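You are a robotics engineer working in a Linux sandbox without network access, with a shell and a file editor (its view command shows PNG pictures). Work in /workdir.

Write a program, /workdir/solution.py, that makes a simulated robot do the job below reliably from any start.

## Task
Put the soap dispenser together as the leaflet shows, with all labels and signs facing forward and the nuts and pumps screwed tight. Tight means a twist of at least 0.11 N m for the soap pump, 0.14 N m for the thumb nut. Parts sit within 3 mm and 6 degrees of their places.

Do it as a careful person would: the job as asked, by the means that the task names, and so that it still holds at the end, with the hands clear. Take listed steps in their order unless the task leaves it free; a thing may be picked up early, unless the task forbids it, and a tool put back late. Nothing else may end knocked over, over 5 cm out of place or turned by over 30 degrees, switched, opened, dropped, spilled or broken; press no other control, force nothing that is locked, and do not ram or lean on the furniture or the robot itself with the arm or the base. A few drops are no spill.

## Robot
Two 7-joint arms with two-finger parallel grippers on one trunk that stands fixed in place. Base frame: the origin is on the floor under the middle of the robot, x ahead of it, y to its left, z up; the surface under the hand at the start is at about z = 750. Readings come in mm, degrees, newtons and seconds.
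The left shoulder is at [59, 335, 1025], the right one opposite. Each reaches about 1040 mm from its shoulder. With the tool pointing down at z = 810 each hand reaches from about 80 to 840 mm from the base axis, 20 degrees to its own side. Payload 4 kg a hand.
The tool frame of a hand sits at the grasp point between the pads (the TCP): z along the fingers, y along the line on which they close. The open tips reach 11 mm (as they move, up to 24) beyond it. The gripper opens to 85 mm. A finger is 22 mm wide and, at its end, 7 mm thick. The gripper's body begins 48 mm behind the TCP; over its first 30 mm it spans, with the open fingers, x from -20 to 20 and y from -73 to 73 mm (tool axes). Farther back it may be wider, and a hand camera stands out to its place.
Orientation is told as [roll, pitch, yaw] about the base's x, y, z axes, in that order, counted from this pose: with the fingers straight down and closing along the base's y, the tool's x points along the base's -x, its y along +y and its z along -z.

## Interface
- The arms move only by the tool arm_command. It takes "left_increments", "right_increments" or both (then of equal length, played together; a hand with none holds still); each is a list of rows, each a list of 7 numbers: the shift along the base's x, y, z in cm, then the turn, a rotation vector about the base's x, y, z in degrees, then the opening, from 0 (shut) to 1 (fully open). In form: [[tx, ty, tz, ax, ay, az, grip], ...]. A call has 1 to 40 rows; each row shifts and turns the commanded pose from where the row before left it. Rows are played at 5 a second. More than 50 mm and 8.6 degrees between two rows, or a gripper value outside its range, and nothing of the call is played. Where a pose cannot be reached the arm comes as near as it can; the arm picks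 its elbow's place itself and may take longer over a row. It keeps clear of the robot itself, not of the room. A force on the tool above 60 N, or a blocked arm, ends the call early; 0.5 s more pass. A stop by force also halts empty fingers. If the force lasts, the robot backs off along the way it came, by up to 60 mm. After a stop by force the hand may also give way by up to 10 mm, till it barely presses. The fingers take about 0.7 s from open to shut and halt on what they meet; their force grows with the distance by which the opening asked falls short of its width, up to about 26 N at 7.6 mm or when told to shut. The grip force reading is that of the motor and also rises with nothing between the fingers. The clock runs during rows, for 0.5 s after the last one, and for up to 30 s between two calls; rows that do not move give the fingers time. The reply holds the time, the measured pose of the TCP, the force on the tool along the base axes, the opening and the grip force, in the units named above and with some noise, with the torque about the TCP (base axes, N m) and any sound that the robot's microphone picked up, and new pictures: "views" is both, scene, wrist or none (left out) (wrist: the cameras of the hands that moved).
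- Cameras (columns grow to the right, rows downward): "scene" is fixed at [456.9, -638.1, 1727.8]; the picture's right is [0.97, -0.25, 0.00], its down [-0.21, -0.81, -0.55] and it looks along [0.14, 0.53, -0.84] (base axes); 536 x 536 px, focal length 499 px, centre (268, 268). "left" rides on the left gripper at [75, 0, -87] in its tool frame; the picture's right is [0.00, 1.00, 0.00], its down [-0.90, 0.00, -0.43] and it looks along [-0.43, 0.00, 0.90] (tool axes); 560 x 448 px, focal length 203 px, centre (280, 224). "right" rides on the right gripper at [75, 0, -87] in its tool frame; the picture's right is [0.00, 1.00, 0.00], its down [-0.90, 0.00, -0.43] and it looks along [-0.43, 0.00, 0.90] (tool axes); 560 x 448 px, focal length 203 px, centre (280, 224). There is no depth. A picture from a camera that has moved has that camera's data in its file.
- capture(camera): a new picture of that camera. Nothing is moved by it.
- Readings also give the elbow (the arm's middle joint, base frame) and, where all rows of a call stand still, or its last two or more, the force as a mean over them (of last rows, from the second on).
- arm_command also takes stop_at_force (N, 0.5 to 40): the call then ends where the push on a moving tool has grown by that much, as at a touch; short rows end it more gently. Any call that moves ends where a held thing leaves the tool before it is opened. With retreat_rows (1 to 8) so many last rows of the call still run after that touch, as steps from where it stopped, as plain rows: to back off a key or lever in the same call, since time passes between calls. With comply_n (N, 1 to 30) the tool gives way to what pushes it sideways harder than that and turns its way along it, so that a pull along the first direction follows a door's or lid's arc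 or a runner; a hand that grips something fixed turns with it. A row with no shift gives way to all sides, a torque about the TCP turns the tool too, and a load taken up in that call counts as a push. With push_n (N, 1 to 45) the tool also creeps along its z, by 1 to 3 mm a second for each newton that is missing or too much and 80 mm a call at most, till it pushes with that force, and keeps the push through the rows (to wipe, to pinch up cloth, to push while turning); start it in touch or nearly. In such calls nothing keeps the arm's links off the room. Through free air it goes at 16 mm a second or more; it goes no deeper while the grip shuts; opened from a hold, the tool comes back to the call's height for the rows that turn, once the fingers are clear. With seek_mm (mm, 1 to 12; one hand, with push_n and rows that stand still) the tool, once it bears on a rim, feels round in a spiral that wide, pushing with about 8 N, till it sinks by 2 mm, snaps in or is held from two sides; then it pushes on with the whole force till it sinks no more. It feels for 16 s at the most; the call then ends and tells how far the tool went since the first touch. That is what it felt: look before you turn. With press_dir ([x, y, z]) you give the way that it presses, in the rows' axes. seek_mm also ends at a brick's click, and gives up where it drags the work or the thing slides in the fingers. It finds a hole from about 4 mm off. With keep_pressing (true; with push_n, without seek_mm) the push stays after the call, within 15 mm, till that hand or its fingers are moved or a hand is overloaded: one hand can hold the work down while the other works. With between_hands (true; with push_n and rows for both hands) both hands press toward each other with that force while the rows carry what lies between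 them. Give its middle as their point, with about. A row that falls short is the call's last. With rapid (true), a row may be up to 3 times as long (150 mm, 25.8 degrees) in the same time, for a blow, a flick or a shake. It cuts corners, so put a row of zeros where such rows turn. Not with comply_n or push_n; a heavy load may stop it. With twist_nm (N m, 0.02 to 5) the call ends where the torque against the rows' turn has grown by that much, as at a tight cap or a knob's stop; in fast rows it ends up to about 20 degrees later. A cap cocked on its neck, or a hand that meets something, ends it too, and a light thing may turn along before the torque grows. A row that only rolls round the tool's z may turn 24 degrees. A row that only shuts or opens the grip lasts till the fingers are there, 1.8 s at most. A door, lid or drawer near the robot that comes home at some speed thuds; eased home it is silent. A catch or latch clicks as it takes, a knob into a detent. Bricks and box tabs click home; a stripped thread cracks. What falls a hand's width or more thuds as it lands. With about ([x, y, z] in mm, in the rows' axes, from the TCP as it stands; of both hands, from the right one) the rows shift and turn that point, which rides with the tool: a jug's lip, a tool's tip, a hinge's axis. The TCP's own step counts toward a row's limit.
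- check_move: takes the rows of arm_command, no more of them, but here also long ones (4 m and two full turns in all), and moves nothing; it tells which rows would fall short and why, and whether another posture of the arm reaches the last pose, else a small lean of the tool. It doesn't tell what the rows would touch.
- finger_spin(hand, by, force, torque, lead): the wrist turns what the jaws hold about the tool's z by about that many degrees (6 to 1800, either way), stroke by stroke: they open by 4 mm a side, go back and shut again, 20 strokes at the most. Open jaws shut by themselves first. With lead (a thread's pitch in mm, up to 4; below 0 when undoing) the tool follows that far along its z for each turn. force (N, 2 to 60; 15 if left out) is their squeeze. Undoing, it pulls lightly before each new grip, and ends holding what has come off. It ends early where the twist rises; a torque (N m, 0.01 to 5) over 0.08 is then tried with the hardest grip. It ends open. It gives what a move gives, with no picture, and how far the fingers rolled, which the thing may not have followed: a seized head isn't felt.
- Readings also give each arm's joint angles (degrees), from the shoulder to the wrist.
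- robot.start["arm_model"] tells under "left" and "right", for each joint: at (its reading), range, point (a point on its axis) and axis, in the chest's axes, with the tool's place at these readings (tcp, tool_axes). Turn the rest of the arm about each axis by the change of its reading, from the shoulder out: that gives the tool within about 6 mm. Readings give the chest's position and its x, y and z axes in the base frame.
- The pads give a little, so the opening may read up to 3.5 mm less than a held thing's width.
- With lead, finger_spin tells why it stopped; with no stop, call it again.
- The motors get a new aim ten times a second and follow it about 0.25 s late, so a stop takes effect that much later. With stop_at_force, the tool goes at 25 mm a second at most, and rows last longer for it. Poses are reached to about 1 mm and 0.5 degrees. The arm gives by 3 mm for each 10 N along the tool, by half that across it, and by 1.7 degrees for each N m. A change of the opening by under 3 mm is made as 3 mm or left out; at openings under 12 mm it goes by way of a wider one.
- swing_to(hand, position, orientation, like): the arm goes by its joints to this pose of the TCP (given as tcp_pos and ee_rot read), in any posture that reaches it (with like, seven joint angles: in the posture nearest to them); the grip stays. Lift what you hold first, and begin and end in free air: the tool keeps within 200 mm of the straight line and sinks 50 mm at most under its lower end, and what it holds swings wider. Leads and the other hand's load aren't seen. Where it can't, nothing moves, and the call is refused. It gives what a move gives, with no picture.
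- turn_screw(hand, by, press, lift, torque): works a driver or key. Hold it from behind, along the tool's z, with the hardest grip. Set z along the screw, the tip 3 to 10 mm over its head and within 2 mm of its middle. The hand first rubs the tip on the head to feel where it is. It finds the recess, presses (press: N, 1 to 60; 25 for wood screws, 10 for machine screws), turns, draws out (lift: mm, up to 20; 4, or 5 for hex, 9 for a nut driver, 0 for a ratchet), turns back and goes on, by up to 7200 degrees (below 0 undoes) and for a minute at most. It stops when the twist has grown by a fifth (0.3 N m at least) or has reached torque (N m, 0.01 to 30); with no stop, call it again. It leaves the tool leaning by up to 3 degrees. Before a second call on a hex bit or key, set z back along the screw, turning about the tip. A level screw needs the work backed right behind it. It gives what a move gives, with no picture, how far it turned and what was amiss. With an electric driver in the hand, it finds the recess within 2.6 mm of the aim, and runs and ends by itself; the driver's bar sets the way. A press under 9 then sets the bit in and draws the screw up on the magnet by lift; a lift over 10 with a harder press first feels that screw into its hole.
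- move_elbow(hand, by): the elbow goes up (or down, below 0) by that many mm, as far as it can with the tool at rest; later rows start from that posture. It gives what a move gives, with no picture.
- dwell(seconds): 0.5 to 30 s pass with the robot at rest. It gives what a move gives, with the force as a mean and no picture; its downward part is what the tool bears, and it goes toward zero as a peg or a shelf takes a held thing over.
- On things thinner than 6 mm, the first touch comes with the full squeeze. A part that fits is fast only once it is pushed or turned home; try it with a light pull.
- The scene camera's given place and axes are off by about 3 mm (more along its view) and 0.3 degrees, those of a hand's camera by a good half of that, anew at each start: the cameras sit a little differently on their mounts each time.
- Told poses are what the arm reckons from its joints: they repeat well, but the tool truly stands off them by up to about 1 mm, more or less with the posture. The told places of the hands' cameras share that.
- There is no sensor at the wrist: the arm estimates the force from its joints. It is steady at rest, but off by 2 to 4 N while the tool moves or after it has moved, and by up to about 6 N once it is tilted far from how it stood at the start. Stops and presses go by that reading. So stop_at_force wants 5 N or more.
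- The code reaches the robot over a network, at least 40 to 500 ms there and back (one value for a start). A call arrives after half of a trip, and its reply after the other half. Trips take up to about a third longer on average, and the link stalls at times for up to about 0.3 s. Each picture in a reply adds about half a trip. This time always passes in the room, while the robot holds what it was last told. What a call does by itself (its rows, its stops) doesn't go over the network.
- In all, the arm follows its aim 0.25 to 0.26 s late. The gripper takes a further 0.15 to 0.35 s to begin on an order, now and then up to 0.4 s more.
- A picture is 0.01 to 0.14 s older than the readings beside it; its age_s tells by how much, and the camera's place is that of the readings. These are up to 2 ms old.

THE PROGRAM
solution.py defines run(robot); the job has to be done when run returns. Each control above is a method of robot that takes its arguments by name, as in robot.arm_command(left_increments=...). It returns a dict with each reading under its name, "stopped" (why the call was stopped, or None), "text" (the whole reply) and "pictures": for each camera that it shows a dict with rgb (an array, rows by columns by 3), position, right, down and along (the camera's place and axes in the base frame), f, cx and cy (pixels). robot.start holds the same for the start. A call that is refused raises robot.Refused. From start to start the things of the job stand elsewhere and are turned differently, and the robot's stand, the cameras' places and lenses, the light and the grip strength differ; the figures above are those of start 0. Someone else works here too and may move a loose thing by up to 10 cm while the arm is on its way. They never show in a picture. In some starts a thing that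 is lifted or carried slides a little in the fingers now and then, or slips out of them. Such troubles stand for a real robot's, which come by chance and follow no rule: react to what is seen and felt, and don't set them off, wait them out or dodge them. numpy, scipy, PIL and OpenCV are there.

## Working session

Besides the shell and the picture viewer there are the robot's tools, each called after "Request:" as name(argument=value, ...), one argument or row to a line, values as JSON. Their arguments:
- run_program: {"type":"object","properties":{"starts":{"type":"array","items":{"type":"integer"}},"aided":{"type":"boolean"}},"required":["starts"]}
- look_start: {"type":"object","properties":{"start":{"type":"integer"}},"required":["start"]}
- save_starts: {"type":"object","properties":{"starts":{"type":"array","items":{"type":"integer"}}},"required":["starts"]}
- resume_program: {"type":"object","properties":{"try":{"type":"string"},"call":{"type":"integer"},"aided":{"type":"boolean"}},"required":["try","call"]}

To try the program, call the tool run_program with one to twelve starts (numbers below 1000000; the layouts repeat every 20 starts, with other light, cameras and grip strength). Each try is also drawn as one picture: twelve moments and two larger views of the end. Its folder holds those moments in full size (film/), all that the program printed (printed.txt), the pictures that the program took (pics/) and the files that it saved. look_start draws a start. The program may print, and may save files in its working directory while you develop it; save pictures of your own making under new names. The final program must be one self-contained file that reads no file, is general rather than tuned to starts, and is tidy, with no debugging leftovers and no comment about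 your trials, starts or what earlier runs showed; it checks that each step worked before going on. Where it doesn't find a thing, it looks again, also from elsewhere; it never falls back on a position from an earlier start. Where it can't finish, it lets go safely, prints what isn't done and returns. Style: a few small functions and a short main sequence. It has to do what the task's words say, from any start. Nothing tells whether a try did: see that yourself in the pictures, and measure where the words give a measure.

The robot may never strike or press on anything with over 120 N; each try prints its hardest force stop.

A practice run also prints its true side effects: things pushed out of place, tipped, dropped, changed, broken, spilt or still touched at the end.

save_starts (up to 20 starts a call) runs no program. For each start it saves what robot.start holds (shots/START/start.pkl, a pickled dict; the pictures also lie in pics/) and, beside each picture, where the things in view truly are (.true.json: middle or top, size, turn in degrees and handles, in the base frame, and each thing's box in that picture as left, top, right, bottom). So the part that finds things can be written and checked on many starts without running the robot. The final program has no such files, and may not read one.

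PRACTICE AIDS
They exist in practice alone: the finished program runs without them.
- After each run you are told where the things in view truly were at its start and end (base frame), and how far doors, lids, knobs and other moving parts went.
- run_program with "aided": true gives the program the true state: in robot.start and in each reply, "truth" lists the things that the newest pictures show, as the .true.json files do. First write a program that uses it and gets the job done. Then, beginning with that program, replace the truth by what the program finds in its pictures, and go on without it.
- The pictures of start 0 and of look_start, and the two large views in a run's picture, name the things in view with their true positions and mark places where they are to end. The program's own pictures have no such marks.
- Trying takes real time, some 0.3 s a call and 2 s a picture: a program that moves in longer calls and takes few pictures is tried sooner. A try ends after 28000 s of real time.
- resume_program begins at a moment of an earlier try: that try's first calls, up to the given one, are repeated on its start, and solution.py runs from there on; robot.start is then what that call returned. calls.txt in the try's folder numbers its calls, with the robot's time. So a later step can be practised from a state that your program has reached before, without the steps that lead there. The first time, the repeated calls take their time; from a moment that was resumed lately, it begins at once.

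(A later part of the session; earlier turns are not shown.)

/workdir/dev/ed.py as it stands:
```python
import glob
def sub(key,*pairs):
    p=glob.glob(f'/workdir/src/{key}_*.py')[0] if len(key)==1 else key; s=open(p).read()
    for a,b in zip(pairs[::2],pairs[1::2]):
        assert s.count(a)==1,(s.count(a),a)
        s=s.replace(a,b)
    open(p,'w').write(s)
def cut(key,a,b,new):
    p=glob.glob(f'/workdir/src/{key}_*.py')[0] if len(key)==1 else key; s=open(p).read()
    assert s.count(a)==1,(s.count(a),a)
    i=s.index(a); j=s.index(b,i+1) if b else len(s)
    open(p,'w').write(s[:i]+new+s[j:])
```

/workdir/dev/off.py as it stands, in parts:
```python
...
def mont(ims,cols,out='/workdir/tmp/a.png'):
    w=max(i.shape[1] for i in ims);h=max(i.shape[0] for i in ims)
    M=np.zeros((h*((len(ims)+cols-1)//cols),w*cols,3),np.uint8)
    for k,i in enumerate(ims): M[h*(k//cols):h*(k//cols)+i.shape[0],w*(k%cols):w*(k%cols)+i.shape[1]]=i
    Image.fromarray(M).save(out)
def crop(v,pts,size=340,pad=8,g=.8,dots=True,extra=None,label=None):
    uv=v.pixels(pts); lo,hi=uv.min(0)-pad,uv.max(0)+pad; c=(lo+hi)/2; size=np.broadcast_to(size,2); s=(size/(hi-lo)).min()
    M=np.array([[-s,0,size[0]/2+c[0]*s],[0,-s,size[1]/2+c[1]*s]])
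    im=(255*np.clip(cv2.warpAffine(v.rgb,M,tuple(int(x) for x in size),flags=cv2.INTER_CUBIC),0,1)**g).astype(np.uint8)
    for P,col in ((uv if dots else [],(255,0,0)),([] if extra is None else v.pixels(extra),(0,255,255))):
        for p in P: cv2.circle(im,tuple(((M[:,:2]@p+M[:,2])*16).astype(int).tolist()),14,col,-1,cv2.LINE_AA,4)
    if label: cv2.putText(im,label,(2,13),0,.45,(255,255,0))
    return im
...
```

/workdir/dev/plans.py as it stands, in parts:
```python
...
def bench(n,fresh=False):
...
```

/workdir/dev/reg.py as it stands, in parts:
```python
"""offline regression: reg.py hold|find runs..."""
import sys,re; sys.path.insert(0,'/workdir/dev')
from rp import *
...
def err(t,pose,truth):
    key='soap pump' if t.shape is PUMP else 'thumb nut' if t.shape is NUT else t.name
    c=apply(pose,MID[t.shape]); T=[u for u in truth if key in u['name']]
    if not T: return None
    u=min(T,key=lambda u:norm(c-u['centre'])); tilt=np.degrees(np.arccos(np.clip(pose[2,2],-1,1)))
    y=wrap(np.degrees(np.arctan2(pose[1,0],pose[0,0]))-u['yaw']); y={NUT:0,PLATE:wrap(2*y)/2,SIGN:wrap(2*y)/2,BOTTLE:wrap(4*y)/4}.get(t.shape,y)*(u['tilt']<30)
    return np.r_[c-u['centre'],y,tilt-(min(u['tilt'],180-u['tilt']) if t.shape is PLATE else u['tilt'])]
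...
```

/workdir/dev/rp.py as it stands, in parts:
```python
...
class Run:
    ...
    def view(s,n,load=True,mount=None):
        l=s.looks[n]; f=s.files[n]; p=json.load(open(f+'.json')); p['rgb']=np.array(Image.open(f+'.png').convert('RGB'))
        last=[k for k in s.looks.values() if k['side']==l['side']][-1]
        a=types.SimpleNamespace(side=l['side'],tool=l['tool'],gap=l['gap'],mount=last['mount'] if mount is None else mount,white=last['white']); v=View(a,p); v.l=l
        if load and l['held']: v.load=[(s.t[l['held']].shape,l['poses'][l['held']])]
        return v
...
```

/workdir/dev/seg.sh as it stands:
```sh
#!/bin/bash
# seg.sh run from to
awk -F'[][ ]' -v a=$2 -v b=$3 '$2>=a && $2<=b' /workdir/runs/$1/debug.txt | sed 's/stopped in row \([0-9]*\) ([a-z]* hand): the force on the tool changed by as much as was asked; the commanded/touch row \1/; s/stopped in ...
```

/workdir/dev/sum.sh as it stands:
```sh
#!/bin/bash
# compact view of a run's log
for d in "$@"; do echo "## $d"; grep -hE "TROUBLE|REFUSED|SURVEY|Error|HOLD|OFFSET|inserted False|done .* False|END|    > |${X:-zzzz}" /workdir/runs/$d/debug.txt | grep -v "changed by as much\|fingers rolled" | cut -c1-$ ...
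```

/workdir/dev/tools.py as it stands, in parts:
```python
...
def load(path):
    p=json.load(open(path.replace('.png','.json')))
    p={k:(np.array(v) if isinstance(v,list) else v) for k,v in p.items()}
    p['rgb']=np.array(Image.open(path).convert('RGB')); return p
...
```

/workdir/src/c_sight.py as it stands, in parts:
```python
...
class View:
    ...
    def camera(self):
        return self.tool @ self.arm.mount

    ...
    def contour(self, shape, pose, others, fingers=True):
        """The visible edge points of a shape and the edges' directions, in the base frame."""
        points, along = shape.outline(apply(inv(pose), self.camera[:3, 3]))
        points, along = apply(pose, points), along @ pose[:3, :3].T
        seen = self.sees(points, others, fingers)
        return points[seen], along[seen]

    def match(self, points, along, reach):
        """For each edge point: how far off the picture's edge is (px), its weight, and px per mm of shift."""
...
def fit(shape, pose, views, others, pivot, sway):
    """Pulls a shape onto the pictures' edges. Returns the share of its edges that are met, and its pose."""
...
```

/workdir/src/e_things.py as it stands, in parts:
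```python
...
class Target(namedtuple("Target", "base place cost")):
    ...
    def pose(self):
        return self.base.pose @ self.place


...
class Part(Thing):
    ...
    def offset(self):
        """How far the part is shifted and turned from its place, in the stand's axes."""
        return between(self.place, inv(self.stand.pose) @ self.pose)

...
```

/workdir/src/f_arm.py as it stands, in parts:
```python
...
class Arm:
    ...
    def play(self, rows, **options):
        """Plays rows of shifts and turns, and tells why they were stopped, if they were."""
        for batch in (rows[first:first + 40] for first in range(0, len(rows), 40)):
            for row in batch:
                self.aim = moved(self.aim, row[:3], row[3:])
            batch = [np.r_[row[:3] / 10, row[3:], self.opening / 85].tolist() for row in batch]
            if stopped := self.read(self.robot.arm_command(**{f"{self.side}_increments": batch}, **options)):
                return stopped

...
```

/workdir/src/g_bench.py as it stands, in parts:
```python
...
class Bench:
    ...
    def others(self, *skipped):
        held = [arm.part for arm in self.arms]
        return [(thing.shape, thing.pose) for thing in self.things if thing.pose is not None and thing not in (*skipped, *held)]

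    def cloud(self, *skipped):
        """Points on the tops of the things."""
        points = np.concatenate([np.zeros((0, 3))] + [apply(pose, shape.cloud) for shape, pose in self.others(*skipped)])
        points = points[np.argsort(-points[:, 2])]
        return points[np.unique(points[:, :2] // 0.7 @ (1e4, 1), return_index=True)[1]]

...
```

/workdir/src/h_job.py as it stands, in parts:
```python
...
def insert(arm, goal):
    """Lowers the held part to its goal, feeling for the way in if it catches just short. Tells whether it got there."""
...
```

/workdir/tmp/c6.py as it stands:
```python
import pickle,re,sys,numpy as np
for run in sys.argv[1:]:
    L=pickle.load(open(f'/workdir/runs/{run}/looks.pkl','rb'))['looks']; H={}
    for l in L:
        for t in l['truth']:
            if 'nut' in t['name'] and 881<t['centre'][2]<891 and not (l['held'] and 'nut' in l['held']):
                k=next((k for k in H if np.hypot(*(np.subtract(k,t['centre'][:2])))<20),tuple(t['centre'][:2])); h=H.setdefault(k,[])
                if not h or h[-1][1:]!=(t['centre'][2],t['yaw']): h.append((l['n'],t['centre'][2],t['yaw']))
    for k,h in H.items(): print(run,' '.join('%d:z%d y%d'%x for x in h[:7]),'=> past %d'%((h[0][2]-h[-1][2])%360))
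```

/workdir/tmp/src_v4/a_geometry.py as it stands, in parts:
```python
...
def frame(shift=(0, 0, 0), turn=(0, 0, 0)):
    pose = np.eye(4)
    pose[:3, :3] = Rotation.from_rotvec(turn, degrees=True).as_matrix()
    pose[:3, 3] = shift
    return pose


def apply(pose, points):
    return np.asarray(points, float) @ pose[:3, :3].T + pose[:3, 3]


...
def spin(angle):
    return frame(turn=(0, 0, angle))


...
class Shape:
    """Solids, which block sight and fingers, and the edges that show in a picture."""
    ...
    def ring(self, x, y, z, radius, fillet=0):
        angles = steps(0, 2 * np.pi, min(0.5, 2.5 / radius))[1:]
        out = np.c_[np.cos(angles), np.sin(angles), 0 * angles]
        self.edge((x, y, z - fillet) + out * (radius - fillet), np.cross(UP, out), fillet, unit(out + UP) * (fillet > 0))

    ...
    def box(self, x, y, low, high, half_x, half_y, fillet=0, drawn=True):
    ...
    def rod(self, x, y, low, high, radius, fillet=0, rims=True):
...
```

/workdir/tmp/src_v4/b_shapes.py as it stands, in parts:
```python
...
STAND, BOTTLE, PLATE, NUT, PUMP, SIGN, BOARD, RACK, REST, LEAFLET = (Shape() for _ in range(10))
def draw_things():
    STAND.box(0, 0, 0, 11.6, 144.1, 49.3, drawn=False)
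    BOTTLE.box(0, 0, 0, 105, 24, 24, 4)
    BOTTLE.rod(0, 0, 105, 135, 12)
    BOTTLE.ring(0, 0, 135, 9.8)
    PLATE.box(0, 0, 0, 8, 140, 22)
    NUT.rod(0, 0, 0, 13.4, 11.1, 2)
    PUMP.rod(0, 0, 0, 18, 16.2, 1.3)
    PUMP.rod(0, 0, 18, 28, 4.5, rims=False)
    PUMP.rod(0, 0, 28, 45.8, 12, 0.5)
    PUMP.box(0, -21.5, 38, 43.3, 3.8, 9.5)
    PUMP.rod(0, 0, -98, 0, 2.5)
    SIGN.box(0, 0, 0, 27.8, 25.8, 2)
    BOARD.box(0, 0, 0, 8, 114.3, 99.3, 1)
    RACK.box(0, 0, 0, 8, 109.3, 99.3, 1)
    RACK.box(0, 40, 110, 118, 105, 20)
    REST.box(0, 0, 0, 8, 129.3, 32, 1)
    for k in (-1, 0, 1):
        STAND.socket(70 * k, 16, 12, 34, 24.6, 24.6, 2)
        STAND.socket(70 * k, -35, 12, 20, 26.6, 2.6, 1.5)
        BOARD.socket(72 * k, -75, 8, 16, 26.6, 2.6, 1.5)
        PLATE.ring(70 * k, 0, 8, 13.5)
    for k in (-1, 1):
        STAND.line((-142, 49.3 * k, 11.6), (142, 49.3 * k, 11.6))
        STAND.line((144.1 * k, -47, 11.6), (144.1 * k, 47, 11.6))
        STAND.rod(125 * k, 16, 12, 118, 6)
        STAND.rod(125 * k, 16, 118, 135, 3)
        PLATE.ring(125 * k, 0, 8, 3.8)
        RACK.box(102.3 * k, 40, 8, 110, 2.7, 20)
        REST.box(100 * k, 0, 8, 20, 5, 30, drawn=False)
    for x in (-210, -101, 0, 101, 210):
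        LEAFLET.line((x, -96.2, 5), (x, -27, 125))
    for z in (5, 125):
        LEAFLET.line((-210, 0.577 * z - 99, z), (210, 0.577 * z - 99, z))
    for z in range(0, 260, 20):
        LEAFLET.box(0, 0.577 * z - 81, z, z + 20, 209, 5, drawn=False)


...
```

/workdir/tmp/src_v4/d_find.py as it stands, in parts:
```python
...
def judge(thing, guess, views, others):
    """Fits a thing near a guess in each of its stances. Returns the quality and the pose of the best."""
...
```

```bash
cd /workdir && W=170 X="FINAL|UNDO" dev/sum.sh 042_start{13,20,41,43,47,48} | grep -v "    > . touch\|SURVEY" | sed 's/\[-*0\. *-*0\. */[/; s/arm_command //' | cut -c1-170; python3 tmp/c6.py 042_start{13,20,41,43,47,48} | cut -c1-120
```

```text
## 042_start13
[52 180s]  look l 571.0,45.7,1083.5 lean -0,0 yaw 107 roll -44/-41 HOLD change [ 5.1 -0.2  7.2] [ 0.   1.7 -0.1] held ERR [-0.1  0.6 -0.3] y-0 T2
[147 443s]    > l stopped in row 8 (left hand): the held thing left the tool; the commanded pose is now the measured o [586.2, 29.8, 1084.9] F [0.8, 0.4, 0.5]
[147 443s] TROUBLE it slipped out of the fingers @ read<play<follow<travel<look_from<home_in<put<advance
[185 565s]  look l 558.7,-93.9,845.3 lean 2,-75 yaw -178 roll 163/158 HOLD change [-5.3 -0.1 -1.4] [ 0.  -1.3 -0. ] held ERR [0.3 1.7 0.5] y0 T2
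[256 776s]    > r stopped in row 2 (right hand): it sank and bears again, or is held from two sides; the commanded pos the right tool went since the first tou
[349 1003s] FINAL nut -0.0
[465 1289s] FINAL nut 1.1
[491 1368s]    > r stopped in row 2 (right hand): it sank and bears again, or is held from two sides; the commanded pos the right tool went since the first to
[545 1503s] FINAL shampoo pump True [ 0.  -0.   0.7] [ 0.   0.  -0.3] ERR [0.7 0.1 1.7] y1 T0
[569 1583s]    > r stopped in row 2 (right hand): it sank and bears again, or is held from two sides; the commanded pos the right tool went since the first to
[623 1718s] FINAL conditioner pump False [ 0.1 -0.1 -0.2] [ 0.  -0.   8.9] ERR [0.9 0.3 0.8] y1 T0
[623 1718s] UNDO_PUMP conditioner pump [ 0.1 -0.1 -0.2] [ 0.  -0.   8.9]
[721 1959s] FINAL conditioner pump False [ 0.  -0.1 -0.2] [ 0.  -0.  -6.8] ERR [0.8 0.3 0.8] y1 T0
[721 1959s] UNDO_PUMP conditioner pump [ 0.  -0.1 -0.2] [ 0.  -0.  -6.8]
[819 2201s] FINAL conditioner pump True [ 0.  -0.1 -0.3] [ 0. -0.  0.] ERR [ 0.7 -0.4  0.7] y0 T0
[841 2276s]    > r stopped in row 2 (right hand): it sank and bears again, or is held from two sides; the commanded pos the right tool went since the first to
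[895 2408s] FINAL body wash pump False [ 0.1 -0.6 -0.3] [14.8] ERR [0.1 0.3 0.7] y1 T0
[895 2408s] UNDO_PUMP body wash pump [ 0.1 -0.6 -0.3] [14.8]
[993 2650s] FINAL body wash pump False [ 0.  -0.  -0.6] [ 0.   0.  -9.9] ERR [ 0.2 -0.3  0.4] y0 T0
[993 2650s] UNDO_PUMP body wash pump [ 0.  -0.  -0.6] [ 0.   0.  -9.9]
[1091 2892s] FINAL body wash pump True [ 0.1 -0.1 -0.4] [-2.8] ERR [ 1.1 -0.2  0.6] y1 T0
[1210 3275s] REFUSED swing_to it found no way there; nothing moved
[1217 3313s]    > l  the left tool went since the first touch: [-0.9, 1.4, 0.2] [515.4, -90.9, 793.3] F [5.5, -4.7, 7.7] [0.12, -0.23, 0.07] gap 52.0
[1243 3395s] END cpu 188
## 042_start20
[306 860s] FINAL nut 0.4
[331 934s] TROUBLE the right thumb nut has been moved @ home_in<approach<pick<advance<persist<assemble
[479 1305s] FINAL nut 1.3
[557 1504s] FINAL shampoo pump True [1 -0.8] [-0.  -0.   3.7] ERR [1.2 0.2 0.2] y1 T0
[575 1557s]  look r 552.3,-59.4,1073.9 lean 0,0 yaw 169 roll -37/-44 HOLD change [-1.3 -0.   0.1] [0.3 0.1 1. ] held ERR [0.2 0.2 0.2] y0 T0
[581 1583s]    > r stopped in row 2 (right hand): it sank and bears again, or is held from two sides; the commanded pos the right tool went since the first to
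[639 1724s] FINAL conditioner pump False [-0.2] [ 0.  -0.  16.4] ERR [-0.  -0.7  0.8] y0 T0
[639 1724s] UNDO_PUMP conditioner pump [-0.2] [ 0.  -0.  16.4]
[745 1986s] FINAL conditioner pump False [ 0.  -0.   0.3] [ 0.   0.  -8.8] ERR [0.3 0.1 1.3] y0 T0
[745 1986s] UNDO_PUMP conditioner pump [ 0.  -0.   0.3] [ 0.   0.  -8.8]
[851 2247s] FINAL conditioner pump True [ 0.1  0.  -0. ] [ 0.  -0.  -3.2] ERR [ 1.2 -0.1  1. ] y-1 T0
[873 2322s]    > r stopped in row 2 (right hand): it sank and bears again, or is held from two sides; the commanded pos the right tool went since the first to
[931 2461s] FINAL body wash pump True [ 0.   0.1 -0.3] [ 0.  -0.   1.2] ERR [0.4 0.3 0.7] y-2 T0
[1098 2940s] END cpu 155
## 042_start41
[219 612s] TROUBLE the left thumb nut is not where it was @ home_in<approach<pick<advance<persist<assemble
[333 862s] FINAL nut 1.0
[449 1124s] FINAL nut 0.8
[528 1314s] FINAL shampoo pump True [ 0.  -0.  -0.6] [-1.7] ERR [-0.8  0.3  0.4] y-0 T0
[550 1398s]    > r  the right tool went since the first touch: [1.6, -0.8, -0.4] [456.7, -115.8, 912.1] F [-3.3, 1.4, 6.9] [-0.1, -0.25, 0.1] gap 31.8
[604 1520s] FINAL conditioner pump True [ 0.1 -0.1 -0.3] [1.2] ERR [-0.9  0.4  0.7] y1 T0
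[678 1710s] FINAL body wash pump True [ 0.  -0.1 -0.4] [-0.4] ERR [-1.   0.3  0.6] y0 T0
[825 2102s] END cpu 136
## 042_start43
[104 305s]    > l stopped in row 7 (left hand): the held thing left the tool; the commanded pose is now the measured o [495.2, 298.3, 920.2] F [0.7, 0.2, -0.7
[104 305s] TROUBLE it slipped out of the fingers @ read<play<follow<pick<advance<persist
[249 687s]    > r stopped in row 1 (right hand): the held thing left the tool; the commanded pose is now the measured  [392.0, -76.9, 926.5] F [-0.8, -1.7, -1
[249 687s] TROUBLE it slipped out of the fingers @ read<play<follow<rise<look_from<home_in<put<advance
[385 1006s] FINAL nut 1.1
[505 1272s] FINAL nut 0.9
[532 1348s]    > r stopped in row 2 (right hand): it sank and bears again, or is held from two sides; the commanded pos the right tool went since the first to
[586 1466s] FINAL shampoo pump True [ 0.  -0.1 -0.5] [ 0.  -0.   3.5] ERR [ 0.5 -0.1  0.5] y-1 T0
[610 1537s]    > r stopped in row 2 (right hand): it sank and bears again, or is held from two sides; the commanded pos the right tool went since the first to
[668 1664s] FINAL conditioner pump True [-0.9] [-0.  -0.  -0.5] ERR [1.1 0.4 0.1] y-4 T0
[690 1735s]    > r stopped in row 2 (right hand): it sank and bears again, or is held from two sides; the commanded pos the right tool went since the first to
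[746 1859s] FINAL body wash pump True [ 0.  -0.1 -0.7] [-1.6] ERR [ 1.6 -0.7  0.3] y-3 T0
[918 2298s] END cpu 184
## 042_start47
[318 886s] FINAL nut 0.8
[331 924s] TROUBLE the right thumb nut is not where it was @ home_in<approach<pick<advance<persist<assemble
[446 1208s] FINAL nut 0.7
[473 1289s]    > r stopped in row 2 (right hand): it sank and bears again, or is held from two sides; the commanded pos the right tool went since the first to
[527 1421s] FINAL shampoo pump True [-0.1 -0.  -0.2] [0.6] ERR [ 0.5 -0.3  0.8] y-1 T0
[601 1621s] FINAL conditioner pump True [1 -0.4] [-0.  -0.   0.9] ERR [-0.3  0.2  0.6] y-1 T0
[677 1831s] FINAL body wash pump True [1 -0.7] [-0.  -0.   2.1] ERR [-0.7  0.1  0.3] y-0 T0
[705 1918s]  look r 455.3,-126.2,985.5 lean -2,24 yaw -175 roll -19/-23 HOLD change [-0.7 -0.1  3.1] [ 0.  -1.9 -0. ] held ERR [ 0.7 -0.8 -0. ] y-0 T1
[708 1929s]  look r 456.6,-125.7,819.7 lean -2,22 yaw -175 roll -17/-22 HOLD change [0.9 0.1 2.7] [-0.1 -0.6  0. ] held ERR [-0.3 -0.5  0.1] y-1 T1
[752 2052s]  look r 451.7,-57.0,983.1 lean -2,24 yaw -175 roll -25/-29 HOLD change [ 1.5 -0.1  3.5] [ 0.1 -0.2 -0.2] held ERR [ 1.2 -0.6 -0.1] y-0 T0
[853 2332s] END cpu 140
## 042_start48
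[326 867s] FINAL nut 0.9
[444 1131s] FINAL nut 0.8
[471 1222s]    > r  the right tool went since the first touch: [2.3, 1.2, 0.1] [450.4, -97.7, 913.4] F [-7.8, -2.1, 6.9] [-0.55, 0.16, 0.15] gap 32.0
[525 1348s] FINAL shampoo pump True [-0.1 -0.  -0.2] [-0.8] ERR [-0.3 -0.   0.8] y-1 T0
[547 1422s]    > r stopped in row 2 (right hand): it sank and bears again, or is held from two sides; the commanded pos the right tool went since the first to
[601 1550s] FINAL conditioner pump True [1  0. ] [ 0.   0.  -0.8] ERR [-0.1  0.   1. ] y0 T0
[677 1747s] FINAL body wash pump True [ 0.   0.  -0.6] [1.2] ERR [0.5 0.2 0.4] y0 T0
[853 2229s] END cpu 137
042_start13 263:z889 y-146 356:z883 y-159 470:z883 y-158 => past 12
042_start13 379:z889 y-177 470:z883 y170 => past 13
042_start20 218:z889 y116 313:z883 y107 => past 9
042_start20 391:z889 y165 484:z883 y153 929:z883 y154 => past 11
042_start41 247:z889 y-137 338:z883 y-150 => past 13
042_start41 361:z889 y-118 456:z883 y-127 => past 9
042_start43 297:z889 y-62 392:z883 y-76 => past 14
042_start43 415:z889 y-87 512:z883 y-98 => past 11
042_start47 232:z889 y-89 323:z883 y-102 453:z883 y-103 => past 14
042_start47 360:z889 y131 453:z883 y117 => past 14
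042_start48 240:z889 y58 331:z883 y43 => past 15
042_start48 356:z889 y49 451:z883 y35 => past 14
```

```bash
cd /workdir && for r in 042_start{13,20,41,43,47,48} 041_start{12,17}; do echo "# $r"; awk '/===== .* pump/{on=1} /===== .* sign/{on=0} on' runs/$r/debug.txt | grep -E "insert goal|inserted|first touch|SCREW_PUMP|FINAL|touch|force on the tool" | awk '/insert goal/{on=1} /inserted/{on=0} on||!/force on the tool/' | sed -E 's/.*insert goal [-0-9.]*,[-0-9.]*,([0-9.]*).*/\ngoal \1/; s/.*first touch: (\[[^]]*\]).*/felt \1/; s/.*commanded[^[]*\[[^,]*, [^,]*, ([0-9.]*)\].*/at \1/; s/.*inserted (\w*) (\[[^]]*\]).*/\1 \2/; s/.*SCREW_PUMP [a-z ]* \[([^]]*)\] \[.* ([-0-9.]+) *\]/; S z[\1] y\2/; s/.*FINAL [a-z ]* (True|False) \[[^]]*\] \[.* ([-0-9.]+) *\] ERR.* y([-0-9]*).*/F \2 e\3/' | tr '\n' ' ' | sed 's/ goal/\ngoal/g; s/  */ /g' | cut -c1-230; echo; done
```

```text
# 042_start13

goal 912.6 at 921.2 felt [-2.0, -2.6, -9.4] at 911.7 True [-1.3 -1.8 -0.9] ; S z[ 0.1 -0.1 5.7] y10.7 F -0.3 e1 
goal 913.2 at 922.3 felt [-2.1, -2.4, -9.2] at 913.0 True [-1.3 -1.7 -0.2] ; S z[ 0.5 -1.2 6.2] y-7.1 F 8.9 e1 ; S z[ 0.6 -0.7 6.1] y3.1 F -6.8 e1 ; S z[-0.1 0. 6.4] y1.7 F 0. e0 
goal 913.9 at 923.5 felt [-1.8, -2.8, -9.2] at 914.2 True [-0.8 -2.6 0.3] ; S z[ 0.1 -0.1 5.7] y2. F 14.8 e1 ; S z[ 0. -0. 5.9] y-1.2 F -9.9 e0 ; S z[-0. -0. 5.9] y2.3 F -2.8 e1 

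# 042_start20

goal 914.2 at 914.3 True [ 0.5 -0.3 0.1] ; S z[-0.1 0.1 5.9] y-2.6 F 3.7 e1 
goal 913.8 at 922.8 felt [-2.7, -1.9, -9.4] at 912.9 True [-1.6 -1. -0.9] ; S z[0.1 0.1 5.7] y-0.9 F 16.4 e0 ; S z[0.1 0.1 6. ] y-0.6 F -8.8 e0 ; S z[0. 0.1 6.2] y-5.2 F -3.2 e-1 
goal 914.5 at 924.1 felt [1.0, -3.6, -9.1] at 914.9 True [ 1.6 -3.1 0.4] ; S z[1.1 0.4 5.9] y-4.1 F 1.2 e-2 

# 042_start41

goal 913.5 at 913.1 True [ 0.7 -0. -0.4] ; S z[0. 0. 5.7] y0.8 F -1.7 e-0 
goal 913.1 at 921.7 felt [1.6, -0.8, -0.4] at 912.1 True [ 1.9 -0.9 -1. ] ; S z[-0.6 -1.1 5.4] y0.1 F 1.2 e1 
goal 913.8 at 912.9 True [-0.4 0.4 -0.9] ; S z[0.1 0.1 5.6] y1.6 F -0.4 e0 

# 042_start43

goal 912.5 at 921.3 felt [-1.2, 2.7, -9.3] at 912.0 True [-1. 3.1 -0.5] ; S z[-0.1 -0.1 5.2] y3.9 F 3.5 e-1 
goal 913.9 at 922.6 felt [-2.6, 0.0, -9.5] at 913.1 True [-2.2 0.8 -0.8] ; S z[ 0. -0.1 5. ] y-2.5 F -0.5 e-4 
goal 913.7 at 922.5 felt [-3.4, 0.6, -9.4] at 913.0 True [-2.6 0.9 -0.7] ; S z[ 0.7 -0.9 5.4] y-1.8 F -1.6 e-3 

# 042_start47

goal 914.0 at 922.4 felt [1.6, -2.6, -9.1] at 913.3 True [ 2.2 -1.7 -0.7] ; S z[-0.1 -0.1 5.4] y-1. F 0.6 e-1 
goal 914.4 at 913.8 True [-0. -0.1 -0.6] ; S z[-0.1 -0. 5.3] y-1.8 F 0.9 e-1 
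goal 914.0 at 913.1 True [ 0. -0.4 -0.9] ; S z[-0.2 0. 5.4] y-6. F 2.1 e-0 

# 042_start48

goal 913.9 at 922.3 felt [2.3, 1.2, 0.1] at 913.4 True [ 2.2 1.4 -0.5] ; S z[ 0.1 -0.1 5.8] y-0.1 F -0.8 e-1 
goal 912.8 at 921.6 felt [-1.5, -0.8, -9.4] at 912.3 True [-0.8 0.3 -0.5] ; S z[0.1 0.1 5.8] y1.9 F -0.8 e0 
goal 914.2 at 914.1 True [-0.2 0.2 -0.1] ; S z[-0.1 0. 5.8] y-1.5 F 1.2 e0 

# 041_start12

goal 913.2 at 912.7 True [ 0.5 -0.1 -0.5] ; S z[-0. 0.1 5.3] y-0.2 F -15. e1 ; S z[-0. 0.1 5.4] y9.2 F -7.8 e1 ; S z[-0.1 -0.1 5.1] y16.6 F -1.2 e1 
goal 914.1 at 913.5 True [ 0.6 -0.2 -0.6] ; S z[-0.1 -0.1 5.2] y-0. F -13.8 e-0 ; S z[-0. 0. 4.9] y9.5 F -8. e1 ; S z[0. 0. 4.7] y15.9 F -2.1 e1 
goal 914.7 at 914.1 True [-0.4 0.4 -0.6] ; S z[0.4 0.8 5.1] y-0.3 F -15.5 e-1 ; S z[ 0.1 -0. 4.4] y9.9 F -7. e1 ; S z[ 0. -0. 4.6] y15.9 F -0.1 e1 

# 041_start17

goal 913.6 at 912.8 True [-0.2 -0.7 -0.8] ; S z[ 0.1 -0.1 5.2] y1.7 F -16.9 e-2 ; S z[ 0.1 -0.1 5.3] y10.1 F -8.7 e0 ; S z[ 0.1 -0.2 5.4] y19.3 F 0.7 e-0 
goal 914.0 at 913.2 True [ 0.3 -0.4 -0.8] ; S z[0.1 0.1 5.4] y-0.4 F -17.5 e-2 ; S z[ 0.1 -0.1 5.3] y10. F -7. e0 ; S z[ 0.1 -0. 5.5] y19.6 F 1.1 e0 
goal 913.9 at 922.3 felt [0.2, -1.4, -8.6] at 913.4 True [ 0.9 -0.8 -0.5] ; S z[ 0.1 -0.1 5.1] y-0.7 F -15.4 e1 ; S z[0.1 0. 5.3] y9.9 F -9.7 e-1 ; S z[0. 0.1 5.2] y17.1 F -1.2 e0 
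```

```bash
cd /workdir && cat > tmp/e4.py <<'E'
import sys; sys.path.insert(0,'/workdir/dev')
from reg import *
import pickle
out=[]
for run in sys.argv[2:]:
    R=Run(run); N=list(R.looks); last=None
    for line in open(R.dir+'/debug.txt'):
        if m:=re.match(r'\[(\d+) \d+s\]   find (.* pump) (\d+) v',line): last=(int(m[1]),m[2],int(m[3]))
        if m:=re.match(r'\[(\d+) \d+s\] (FINAL|SCREW_PUMP) (.* pump)',line):
            n,name,k=last; i=N.index(n); L=N[i-k+1:i+1]; b=R.bench(N[i+1]); t=R.t[name]; t.origin=t.pose
            truth=sum((R.looks[n]['truth'] for n in L),[]); V=[R.view(n) for n in L]; oth=b.others(t)
            if m[2]=='FINAL' and R.looks[N[i+1]]['held']: continue
            def e(p): return err(t,p,truth)[3]
            piv=lambda p:frame(apply(p,(0,0,40)))
            res=[e(t.pose)]
            res.append(e(fit(t.shape,t.pose,V,oth,piv(t.pose),(2,2,1,.01,.01,6))[1]))
            per=[fit(t.shape,t.pose,[v],oth,piv(t.pose),(2,2,1,.01,.01,6)) for v in V]
            res.append(np.mean([e(p) for q,p in per]))
            per2=[fit(t.shape,t.pose,[v],oth,piv(t.pose),(2,2,1,2,2,6)) for v in V]
            res.append(np.mean([e(p) for q,p in per2]))
            out.append((run,n,m[2][0],k,res,[e(p) for q,p in per],[q for q,p in per]))
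pickle.dump(out,open(sys.argv[1],'wb'))
E
(OMP_NUM_THREADS=1 python3 tmp/e4.py tmp/p1.pkl 042_start{13,20,41,43,47,48} & OMP_NUM_THREADS=1 python3 tmp/e4.py tmp/p2.pkl 041_start{6,10,12,17}; wait); python3 - <<'E'
import pickle,numpy as np
np.set_printoptions(precision=1,suppress=True,linewidth=200)
o=pickle.load(open('/workdir/tmp/p1.pkl','rb'))+pickle.load(open('/workdir/tmp/p2.pkl','rb'))
A=np.array([x[4] for x in o]); print(len(A),'rms',np.sqrt((A**2).mean(0)).round(2).tolist(),'max',abs(A).max(0),'mean',A.mean(0))
for x in o:
    if max(map(abs,x[4]))>2.2: print(*x[:4],np.array(x[4]),np.array(x[5]),np.array(x[6])*100)
E
```

```text
118 rms [1.23, 1.13, 0.93, 0.99] max [4.2 3.6 2.1 2.6] mean [-0.1 -0.2 -0.1 -0.1]
042_start13 849 S 2 [2.5 0.9 0.9 0.9] [0.1 1.7] [50.4 57.2]
042_start20 511 S 2 [-2.6 -2.2 -1.7 -1.8] [-0.2 -3.1] [66.1 68.7]
042_start20 589 S 2 [-1.  -2.5 -1.4 -1.6] [ 0.3 -3. ] [68.6 68.2]
042_start20 695 S 2 [ 0.4 -0.  -1.5 -2.3] [ 0.2 -3.3] [69.1 70.1]
042_start20 799 S 2 [-2.4 -2.6 -2.  -2.6] [-0.3 -3.7] [66.7 66.4]
042_start20 881 S 2 [-2.1 -2.2 -1.7 -1.8] [-0.2 -3.2] [60.5 66.3]
042_start43 540 S 2 [-4.2 -3.6 -1.9 -1.8] [-0.3 -3.5] [68.4 61.4]
042_start43 618 S 2 [-2.7 -2.5 -1.  -1.2] [ 0.4 -2.5] [64.7 58.6]
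042_start43 668 F 2 [-3.7 -3.4 -1.5 -1.3] [-0.1 -2.9] [65.5 56.7]
042_start43 746 F 2 [-3.  -2.9 -1.9 -1.9] [-0.7 -3.2] [66.6 64.3]
041_start10 714 F 2 [3.9 3.5 2.  1.3] [0.1 3.9] [64.7 66. ]
041_start10 964 F 2 [-1.8 -2.5 -0.9 -1.5] [-1.4 -0.3] [68.5 65.7]
041_start17 767 F 2 [-2.2 -0.3 -0.3  0. ] [-0.9  0.2] [70.2 72.6]
```

```bash
cd /workdir && cat > tmp/e5.py <<'E'
import sys; sys.path.insert(0,'/workdir/dev')
from reg import *
import pickle
out=[]
for run in sys.argv[2:]:
    R=Run(run)
    for n,l in R.looks.items():
        if l['held'] or n<400: continue
        b=R.bench(n); v=None
        for t in b.parts[6:9]:
            if t.pose is None or norm(t.offset()[0])>9 or norm(t.pose[:2,3]-l['tool'][:2,3])>75 or l['tool'][2,3]<930: continue
            e=err(t,t.pose,l['truth'])
            if e is None or norm(e[:2])>8: continue
            v=v or R.view(n); start=t.pose@spin(-e[3]+np.random.uniform(-3,3)); 
            q,p=fit(t.shape,start,[v],b.others(t),frame(apply(start,(0,0,40))),(2,2,1,.01,.01,6))
            eye=apply(inv(p),v.camera[:3,3]); out.append((run,n,np.degrees(np.arctan2(eye[0],-eye[1])),np.hypot(*eye[:2]),eye[2]-43,q,err(t,p,l['truth'])[3],l['gap']))
pickle.dump(out,open(sys.argv[1],'wb'))
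E
(OMP_NUM_THREADS=1 python3 tmp/e5.py tmp/p1.pkl 042_start{13,20,41,43,47,48} & OMP_NUM_THREADS=1 python3 tmp/e5.py tmp/p2.pkl 041_start{6,10,12,17}; wait); python3 - <<'E'
import pickle,numpy as np
np.set_printoptions(precision=1,suppress=True,linewidth=200)
o=pickle.load(open('/workdir/tmp/p1.pkl','rb'))+pickle.load(open('/workdir/tmp/p2.pkl','rb'))
A=np.array([x[2:] for x in o])
for name,m in (('inspect',A[:,5]>80),('approach',A[:,5]<80)):
  for lo in range(0,180,20):
    k=m&(abs(A[:,0])>=lo)&(abs(A[:,0])<lo+20)
    if k.sum(): print(name,lo,k.sum(),'r %.0f h %.0f q %.2f'%tuple(A[k,1:4].mean(0)),'rms %.2f max %.1f'%(np.sqrt((A[k,4]**2).mean()),abs(A[k,4]).max()))
E
dev/seg.sh 042_start13 478 493 190 | grep -v IN_PLACE
```

```text
inspect 0 55 r 120 h 135 q 0.63 rms 2.83 max 5.5
inspect 20 57 r 118 h 136 q 0.66 rms 1.46 max 3.4
inspect 40 59 r 112 h 135 q 0.66 rms 1.78 max 6.5
inspect 60 47 r 123 h 136 q 0.63 rms 1.31 max 2.8
inspect 80 33 r 127 h 135 q 0.65 rms 1.01 max 2.2
inspect 100 29 r 128 h 134 q 0.64 rms 0.99 max 1.9
inspect 120 15 r 119 h 134 q 0.66 rms 1.11 max 2.0
inspect 140 35 r 135 h 134 q 0.68 rms 1.18 max 5.4
inspect 160 20 r 135 h 135 q 0.74 rms 0.38 max 0.7
approach 0 48 r 75 h 130 q 0.63 rms 1.37 max 3.4
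approach 20 6 r 94 h 135 q 0.59 rms 1.55 max 3.6
approach 40 26 r 104 h 135 q 0.61 rms 1.23 max 4.9
approach 120 62 r 107 h 134 q 0.62 rms 1.01 max 3.6
approach 140 34 r 90 h 133 q 0.62 rms 0.62 max 1.2
approach 160 128 r 74 h 130 q 0.62 rms 0.70 max 2.9
[478 1320s]  look r 616.3,-270.2,949.7 lean 0,-0 yaw 170 roll -19/-22
[478 1320s]   find pump board 2 v True q 0.73/0.73 n1 565.7,-332.5,750.0 y-99.2 t0.0 ERR [-0.3 -0.5  0. ] y-0 T0 0.1s
[481 1332s]  picked shampoo pump r 615.9,-269.8,1000.8 lean 0,-0 yaw 170 roll -19/-22 gap 32.0
[484 1337s]  look r 566.7,43.5,1071.8 lean 2,-2 yaw -178 roll -37/-38 held ERR [-0.5  0.7 -0. ] y-10 T3
[484 1337s]   find stand 1 v True q 0.65/0.65 n1 559.5,-21.7,750.0 y-89.0 t0.0 ERR [0.5 1.3 0.5] y0 T0 0.1s
[488 1344s]  look r 573.8,48.0,1025.2 lean 0,-0 yaw -179 roll -37/-38 held ERR [-0.5  1.  -0.4] y-10 T0
[488 1344s]   find stand 2 v True q 0.67/0.67 n1 558.8,-21.9,750.0 y-88.5 t0.0 ERR [-0.2  1.1  0.5] y0 T0 0.1s
[488 1344s]  insert goal 572.8,48.5,912.6 aim err [-0.2 -0.4 -0.2] [0.1 0.  0.1]
[490 1356s]    > r touch row 8  [573.2, 48.8, 921.2] F [0.7, 0.9, 3.5] [-0.11, 0.03, -0.01] gap 31.7
[491 1368s]    > r stopped in row 2 (right hand): it sank and bears again, or is held from two sides; the commanded pos the right tool went since the first touch: [-2.0, -2.6, -9.4] [571.3, 
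[492 1370s]    > r touch row 5  [571.5, 46.7, 911.7] F [1.0, -0.4, 2.9] [-0.1, 0.03, -0.01] gap 31.2
[492 1370s]  inserted True [-1.3 -1.8 -0.9] [ 0.3 -0.7 -1.1]
[492 1370s]  let go r 571.5,46.7,911.7 lean 0,-1 yaw -179 roll -39/-40 -68.3,14.9,137.1 y-1.1 t0.8
```

```bash
cd /workdir && cat > tmp/e6.py <<'E'
import sys; sys.path.insert(0,'/workdir/dev')
from reg import *
import pickle
o=pickle.load(open('/workdir/tmp/p1.pkl','rb'))+pickle.load(open('/workdir/tmp/p2.pkl','rb'))
bad_=[x for x in o if abs(x[6])>3.3 and abs(x[2])<60]; seen=set(); ims=[]
for x in bad_:
    if (x[0],round(x[2]/20)) in seen or len(ims)>=8: continue
    seen.add((x[0],round(x[2]/20))); R=Run(x[0]); n=x[1]; l=R.looks[n]; b=R.bench(n); v=R.view(n)
    t=min((t for t in b.parts[6:9] if t.pose is not None),key=lambda t:norm(t.pose[:2,3]-l['tool'][:2,3]))
    e=err(t,t.pose,l['truth']); p=t.pose@spin(-e[3]); q,p=fit(t.shape,p,[v],b.others(t),frame(apply(p,(0,0,40))),(2,2,1,.01,.01,.01))
    F=apply(p,t.shape.cloud[t.shape.cloud[:,2]>0])
    ims+= [crop(v,F,(340,340),4,.6,False,None,'%s %d az%.0f e%.1f'%(x[0][-2:],n,x[2],x[6])),crop(v,F,(340,340),4,.6,False,v.contour(t.shape,p,b.others(t))[0],'')]
mont(ims,4)
E
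OMP_NUM_THREADS=1 python3 tmp/e6.py
```

```text
(no output)
```

View /workdir/tmp/a.png

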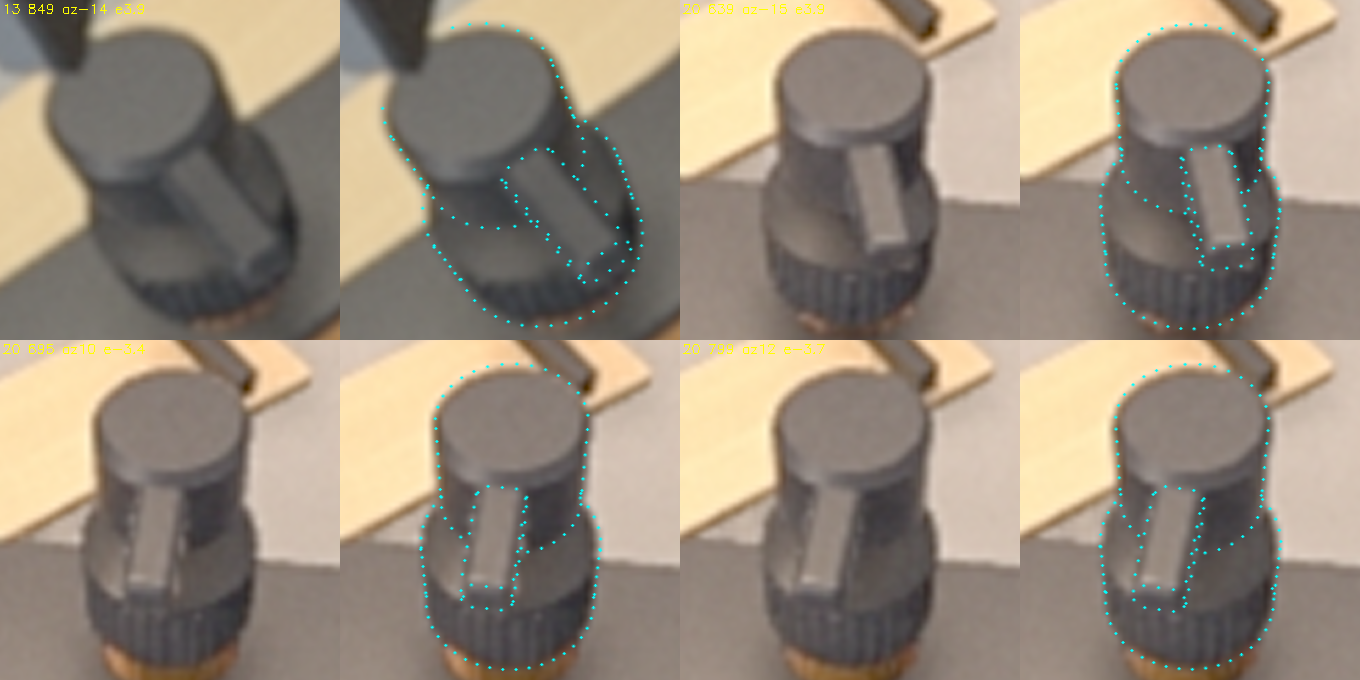

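```bash
cd /workdir && cat > tmp/e7.py <<'E'
import sys; sys.path.insert(0,'/workdir/dev')
from reg import *
import pickle
def pump(w=2.55,zt=43.4,out=3.9,fil=1.4,ring=10.9,hf=1.2,tip=30,cring=0,old=False):
    P=Shape(); P.rod(0,0,0,18,16.2,1.3); P.rod(0,0,18,28,4.5,rims=False); P.rod(0,0,-98,0,2.5)
    if old: P.rod(0,0,28,45.8,12,.5); P.box(0,-21.5,38,43.3,3.8,9.5); return P
    P.rod(0,0,28,45.8,12,hf); P.box(0,-21.5,38,zt,out,9.5,abs(fil),drawn=fil>0)
    if ring: P.ring(0,0,45.8,ring)
    if cring: P.ring(0,0,18,cring)
    for k in (-1,1): P.line((w*k,-13,zt),(w*k,-tip+1,zt))
    P.line((-w,-tip,zt),(w,-tip,zt))
    return P
VAR=dict(old=pump(old=True),a=pump(ring=0,hf=.5),b=pump(),c=pump(fil=-1.4),d=pump(w=2.8),e=pump(zt=44),f=pump(zt=42.8),g=pump(cring=15),h=pump(ring=10.5))
out=[]; rng=np.random.default_rng(0)
for run in sys.argv[2:]:
    R=Run(run)
    for n,l in R.looks.items():
        if l['held'] or n<400 or l['gap']<80: continue
        b=R.bench(n); v=None
        for t in b.parts[6:9]:
            if t.pose is None or norm(t.offset()[0])>9 or norm(t.pose[:2,3]-l['tool'][:2,3])>75 or l['tool'][2,3]<930: continue
            e=err(t,t.pose,l['truth'])
            if e is None or norm(e[:2])>8 or rng.random()<.35: continue
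            v=v or R.view(n); start=t.pose@spin(-e[3]+rng.uniform(-3,3)); res=[]
            for S in VAR.values():
                q,p=fit(S,start,[v],b.others(t),frame(apply(start,(0,0,40))),(2,2,1,.01,.01,6)); res.append((q,*err(t,p,l['truth'])[:4]))
            eye=apply(inv(p),v.camera[:3,3]); out.append((np.degrees(np.arctan2(eye[0],-eye[1])),res))
pickle.dump((list(VAR),out),open(sys.argv[1],'wb'))
E
cat > tmp/e7b.py <<'E'
import pickle,numpy as np
K,o=pickle.load(open('/workdir/tmp/p1.pkl','rb')); o+=pickle.load(open('/workdir/tmp/p2.pkl','rb'))[1]
az=abs(np.array([x[0] for x in o])); A=np.array([x[1] for x in o])
for i,k in enumerate(K):
    y=A[:,i,4]; print(k,len(y),'q %.3f xy %.2f z %.2f+-%.2f'%(A[:,i,0].mean(),np.sqrt((A[:,i,1:3]**2).mean()),A[:,i,3].mean(),A[:,i,3].std()),'yaw rms %.2f max %.1f'%(np.sqrt((y**2).mean()),abs(y).max()),' '.join('%.2f'%np.sqrt((y[(az>=lo)&(az<lo+30)]**2).mean()) for lo in range(0,180,30)))
E
(OMP_NUM_THREADS=1 python3 tmp/e7.py tmp/p1.pkl 042_start{13,20,41,43,47,48} & OMP_NUM_THREADS=1 python3 tmp/e7.py tmp/p2.pkl 041_start{6,10,12,17}; wait); python3 tmp/e7b.py
```

```text
old 258 q 0.653 xy 0.63 z 0.60+-0.39 yaw rms 1.79 max 8.7 2.48 2.03 1.33 0.92 1.22 0.38
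a 258 q 0.665 xy 0.65 z 0.68+-0.41 yaw rms 1.20 max 8.2 0.75 1.75 1.14 1.24 0.90 0.43
b 258 q 0.682 xy 0.63 z 0.89+-0.38 yaw rms 1.14 max 8.8 0.72 1.77 1.04 0.99 0.58 0.42
c 258 q 0.686 xy 0.64 z 0.82+-0.37 yaw rms 1.61 max 9.7 0.74 1.70 1.40 1.61 2.56 2.06
d 258 q 0.682 xy 0.63 z 0.88+-0.38 yaw rms 1.04 max 4.6 0.95 1.33 1.12 0.95 0.69 0.48
e 258 q 0.685 xy 0.64 z 0.87+-0.38 yaw rms 1.26 max 9.0 1.37 1.44 1.15 1.48 0.87 0.43
f 258 q 0.674 xy 0.63 z 0.88+-0.38 yaw rms 1.52 max 10.0 0.73 1.88 1.58 1.62 2.20 0.50
g 258 q 0.644 xy 0.70 z 1.08+-0.40 yaw rms 1.11 max 8.9 0.70 1.71 1.04 0.92 0.64 0.41
h 258 q 0.661 xy 0.65 z 0.95+-0.39 yaw rms 1.15 max 9.0 0.76 1.79 0.97 0.95 0.71 0.44
```

```bash
cd /workdir && sed -i 's/^VAR=.*/VAR=dict(a=pump(w=2.7,zt=43.6),b=pump(w=2.8,zt=43.6,out=4.2),c=pump(w=2.8,zt=43.6,out=3.6),d=pump(w=2.8,zt=43.6,fil=2),e=pump(w=2.8,zt=43.6,fil=.8),f=pump(w=2.8,zt=43.6,tip=29.3),g=pump(w=2.8,zt=43.6,tip=30.7),h=pump(w=3,zt=43.6),i=pump(w=2.8,zt=43.6,ring=11.2))/' tmp/e7.py && (OMP_NUM_THREADS=1 python3 tmp/e7.py tmp/p1.pkl 042_start{13,20,41,43,47,48} & OMP_NUM_THREADS=1 python3 tmp/e7.py tmp/p2.pkl 041_start{6,10,12,17}; wait); python3 tmp/e7b.py
```

```text
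a 258 q 0.684 xy 0.63 z 0.88+-0.38 yaw rms 1.03 max 4.1 0.90 1.32 1.05 1.07 0.64 0.43
b 258 q 0.684 xy 0.63 z 0.86+-0.38 yaw rms 0.95 max 2.6 0.92 1.13 0.94 0.99 0.62 0.67
c 258 q 0.680 xy 0.64 z 0.89+-0.38 yaw rms 1.27 max 5.1 1.27 1.60 1.26 1.10 0.86 0.66
d 258 q 0.679 xy 0.64 z 0.86+-0.38 yaw rms 1.35 max 9.6 1.14 1.94 1.27 1.14 0.83 0.57
e 258 q 0.685 xy 0.62 z 0.87+-0.38 yaw rms 0.89 max 3.2 0.83 1.08 0.91 0.98 0.52 0.42
f 258 q 0.680 xy 0.64 z 0.87+-0.38 yaw rms 1.07 max 4.1 1.01 1.32 1.13 1.09 0.70 0.46
g 258 q 0.687 xy 0.64 z 0.86+-0.38 yaw rms 1.06 max 4.2 1.01 1.32 1.08 1.05 0.67 0.47
h 258 q 0.684 xy 0.63 z 0.90+-0.38 yaw rms 1.18 max 4.5 1.36 1.37 1.11 1.08 0.81 0.45
i 258 q 0.681 xy 0.65 z 0.78+-0.40 yaw rms 1.07 max 3.8 1.00 1.27 1.18 1.14 0.73 0.43
```

```bash
cd /workdir && python3 - <<'E'
import sys; sys.path.insert(0,'/workdir/dev')
from ed import *
sub('b','''    PUMP.rod(0, 0, 28, 45.8, 12, 0.5)
    PUMP.box(0, -21.5, 38, 43.3, 3.8, 9.5)
''','''    PUMP.rod(0, 0, 28, 45.8, 12, 1.2)
    PUMP.ring(0, 0, 45.8, 11.1)
    PUMP.box(0, -21.5, 38, 43.6, 4, 9.5, 0.8)
    PUMP.line((-2.7, -30.5, 43.6), (2.7, -30.5, 43.6))
''','''        PLATE.ring(125 * k, 0, 8, 3.8)
''','''        PLATE.ring(125 * k, 0, 8, 3.8)
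        PUMP.line((2.7 * k, -13, 43.6), (2.7 * k, -29.5, 43.6))
''')
sub('tmp/e4.py','res=[e(t.pose)]','t.pose=judge(t,t.pose@spin(2),V,oth)[1]; t.pose=judge(t,t.pose,V,oth)[1]; res=[e(t.pose)]')
E
(OMP_NUM_THREADS=1 python3 tmp/e4.py tmp/p1.pkl 042_start{13,20,41,43,47,48} & OMP_NUM_THREADS=1 python3 tmp/e4.py tmp/p2.pkl 041_start{6,10,12,17}; wait); python3 - <<'E'
import pickle,numpy as np
np.set_printoptions(precision=1,suppress=True,linewidth=200)
o=pickle.load(open('/workdir/tmp/p1.pkl','rb'))+pickle.load(open('/workdir/tmp/p2.pkl','rb'))
A=np.array([x[4] for x in o]); print(len(A),'rms',np.sqrt((A**2).mean(0)).round(2).tolist(),'max',abs(A).max(0),'mean',A.mean(0))
for x in o:
    if max(map(abs,x[4]))>1.7: print(*x[:4],np.array(x[4]),np.array(x[5]),np.array(x[6])*100)
E
for r in 042_start{13,20,43,47,48} 041_start{12,17}; do echo "# $r";  awk '/===== .* pump/{on=1} /===== .* sign/{on=0} on' runs/$r/debug.txt | grep -B2 -A8 "insert goal" | grep -E "held ERR|find stand|inserted" | sed -E 's/.*held ERR (\[[^]]*\]).*/H\1/; s/.*find stand.*ERR (\[[^]]*\]).*/S\1/; s/.*inserted \w* (\[[^]]*\]).*/I\1|/' | tr '\n' ' ' | sed 's/  */ /g; s/| /\n/g'; done
```

```text
118 rms [0.84, 0.66, 0.54, 0.52] max [3.  2.5 1.5 1.3] mean [0.1 0.  0.1 0.1]
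042_start20 799 S 2 [-2.3 -2.5 -0.4 -0.5] [-0.7  0. ] [74.6 72.8]
041_start6 620 S 2 [-2.1 -0.7 -0.7 -0.5] [-1.2 -0.2] [74.3 69.3]
041_start6 756 F 2 [1.4 2.  1.1 1. ] [0.3 1.8] [49.5 53.5]
041_start10 1248 S 2 [2.3 1.4 1.4 1.3] [1.2 1.7] [72.8 73.8]
041_start17 467 S 2 [1.9 0.6 0.1 0.4] [ 1.9 -1.6] [69.9 70.1]
041_start17 721 S 2 [3.  2.2 0.8 0.9] [ 2.2 -0.6] [75.1 75.2]
# 042_start13
H[-0.5 1. -0.4] S[-0.2 1.1 0.5] I[-1.3 -1.8 -0.9]
S[-0.7 0.3 0.5] H[0.6 0.2 0.5] S[-0.2 0.6 0.5] I[-1.3 -1.7 -0.2]
S[-0.7 0.2 0.5] H[-0.2 -0. 0.6] S[-0.4 0.7 0.5] I[-0.8 -2.6 0.3]
S[-1. 0.4 0.5] # 042_start20
H[ 0.3 -0.2 0.2] S[-0. 1.2 0.5] I[ 0.5 -0.3 0.1]
S[-0.7 1.4 0.5] H[ 0.3 0.3 -0.4] S[0. 0.9 0.5] I[-1.6 -1. -0.9]
S[-0.7 1.4 0.5] H[ 0.7 -0.2 0.4] S[-0.3 1.5 0.5] I[ 1.6 -3.1 0.4]
S[-0.4 1.6 0.5] # 042_start43
H[1.3 1.2 0.2] S[1.1 0.7 0.5] I[-1. 3.1 -0.5]
S[0.1 0.3 0.5] H[ 0.9 -0.2 -0.5] S[ 0.9 -0.3 0.5] I[-2.2 0.8 -0.8]
S[-0. -0. 0.5] H[ 1.3 0.1 -0.5] S[ 1. -0.5 0.5] I[-2.6 0.9 -0.7]
S[0.1 1.1 0.5] # 042_start47
H[ 0.5 -0.9 -0.4] S[1.1 0.3 0.5] I[ 2.2 -1.7 -0.7]
S[1.6 0. 0.5] H[-0. -0.8 0.1] S[1.1 0. 0.5] I[-0. -0.1 -0.6]
S[ 0.7 -0. 0.5] H[-0.4 0.2 -0.6] S[ 1.2 -0.2 0.5] I[ 0. -0.4 -0.9]
S[1.7 0. 0.5] # 042_start48
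H[ 0.1 -0. -0.2] S[0.8 0.3 0.5] I[ 2.2 1.4 -0.5]
S[1. 0.6 0.5] H[ 0. -0.2 -0.1] S[1.7 0.9 0.5] I[-0.8 0.3 -0.5]
S[0.9 0.5 0.5] H[ 0.7 0.5 -0. ] S[2. 1.1 0.5] I[-0.2 0.2 -0.1]
S[1. 0.8 0.5] # 041_start12
H[-0.3 0.1 0.1] S[1.1 0.4 0.5] I[ 0.5 -0.1 -0.5]
S[1.4 0.3 0.5] H[-0.3 -0.1 -0.5] S[1.1 0.4 0.5] I[ 0.6 -0.2 -0.6]
S[1.3 0.3 0.5] H[0.3 0.1 0.3] S[1.5 0.4 0.5] I[-0.4 0.4 -0.6]
S[1.7 0.4 0.5] # 041_start17
H[ 1.1 0.3 -0.4] S[-0.6 0.2 0.5] I[-0.2 -0.7 -0.8]
S[-1.4 0.1 0.5] H[1. 1.1 0.1] S[-0.3 0.9 0.5] I[ 0.3 -0.4 -0.8]
S[-1.1 -0.2 0.5] H[ 0.3 -0. -0.4] S[-0.4 -0. 0.5] I[ 0.9 -0.8 -0.5]
S[-0.8 -0.1 0.5] 
```

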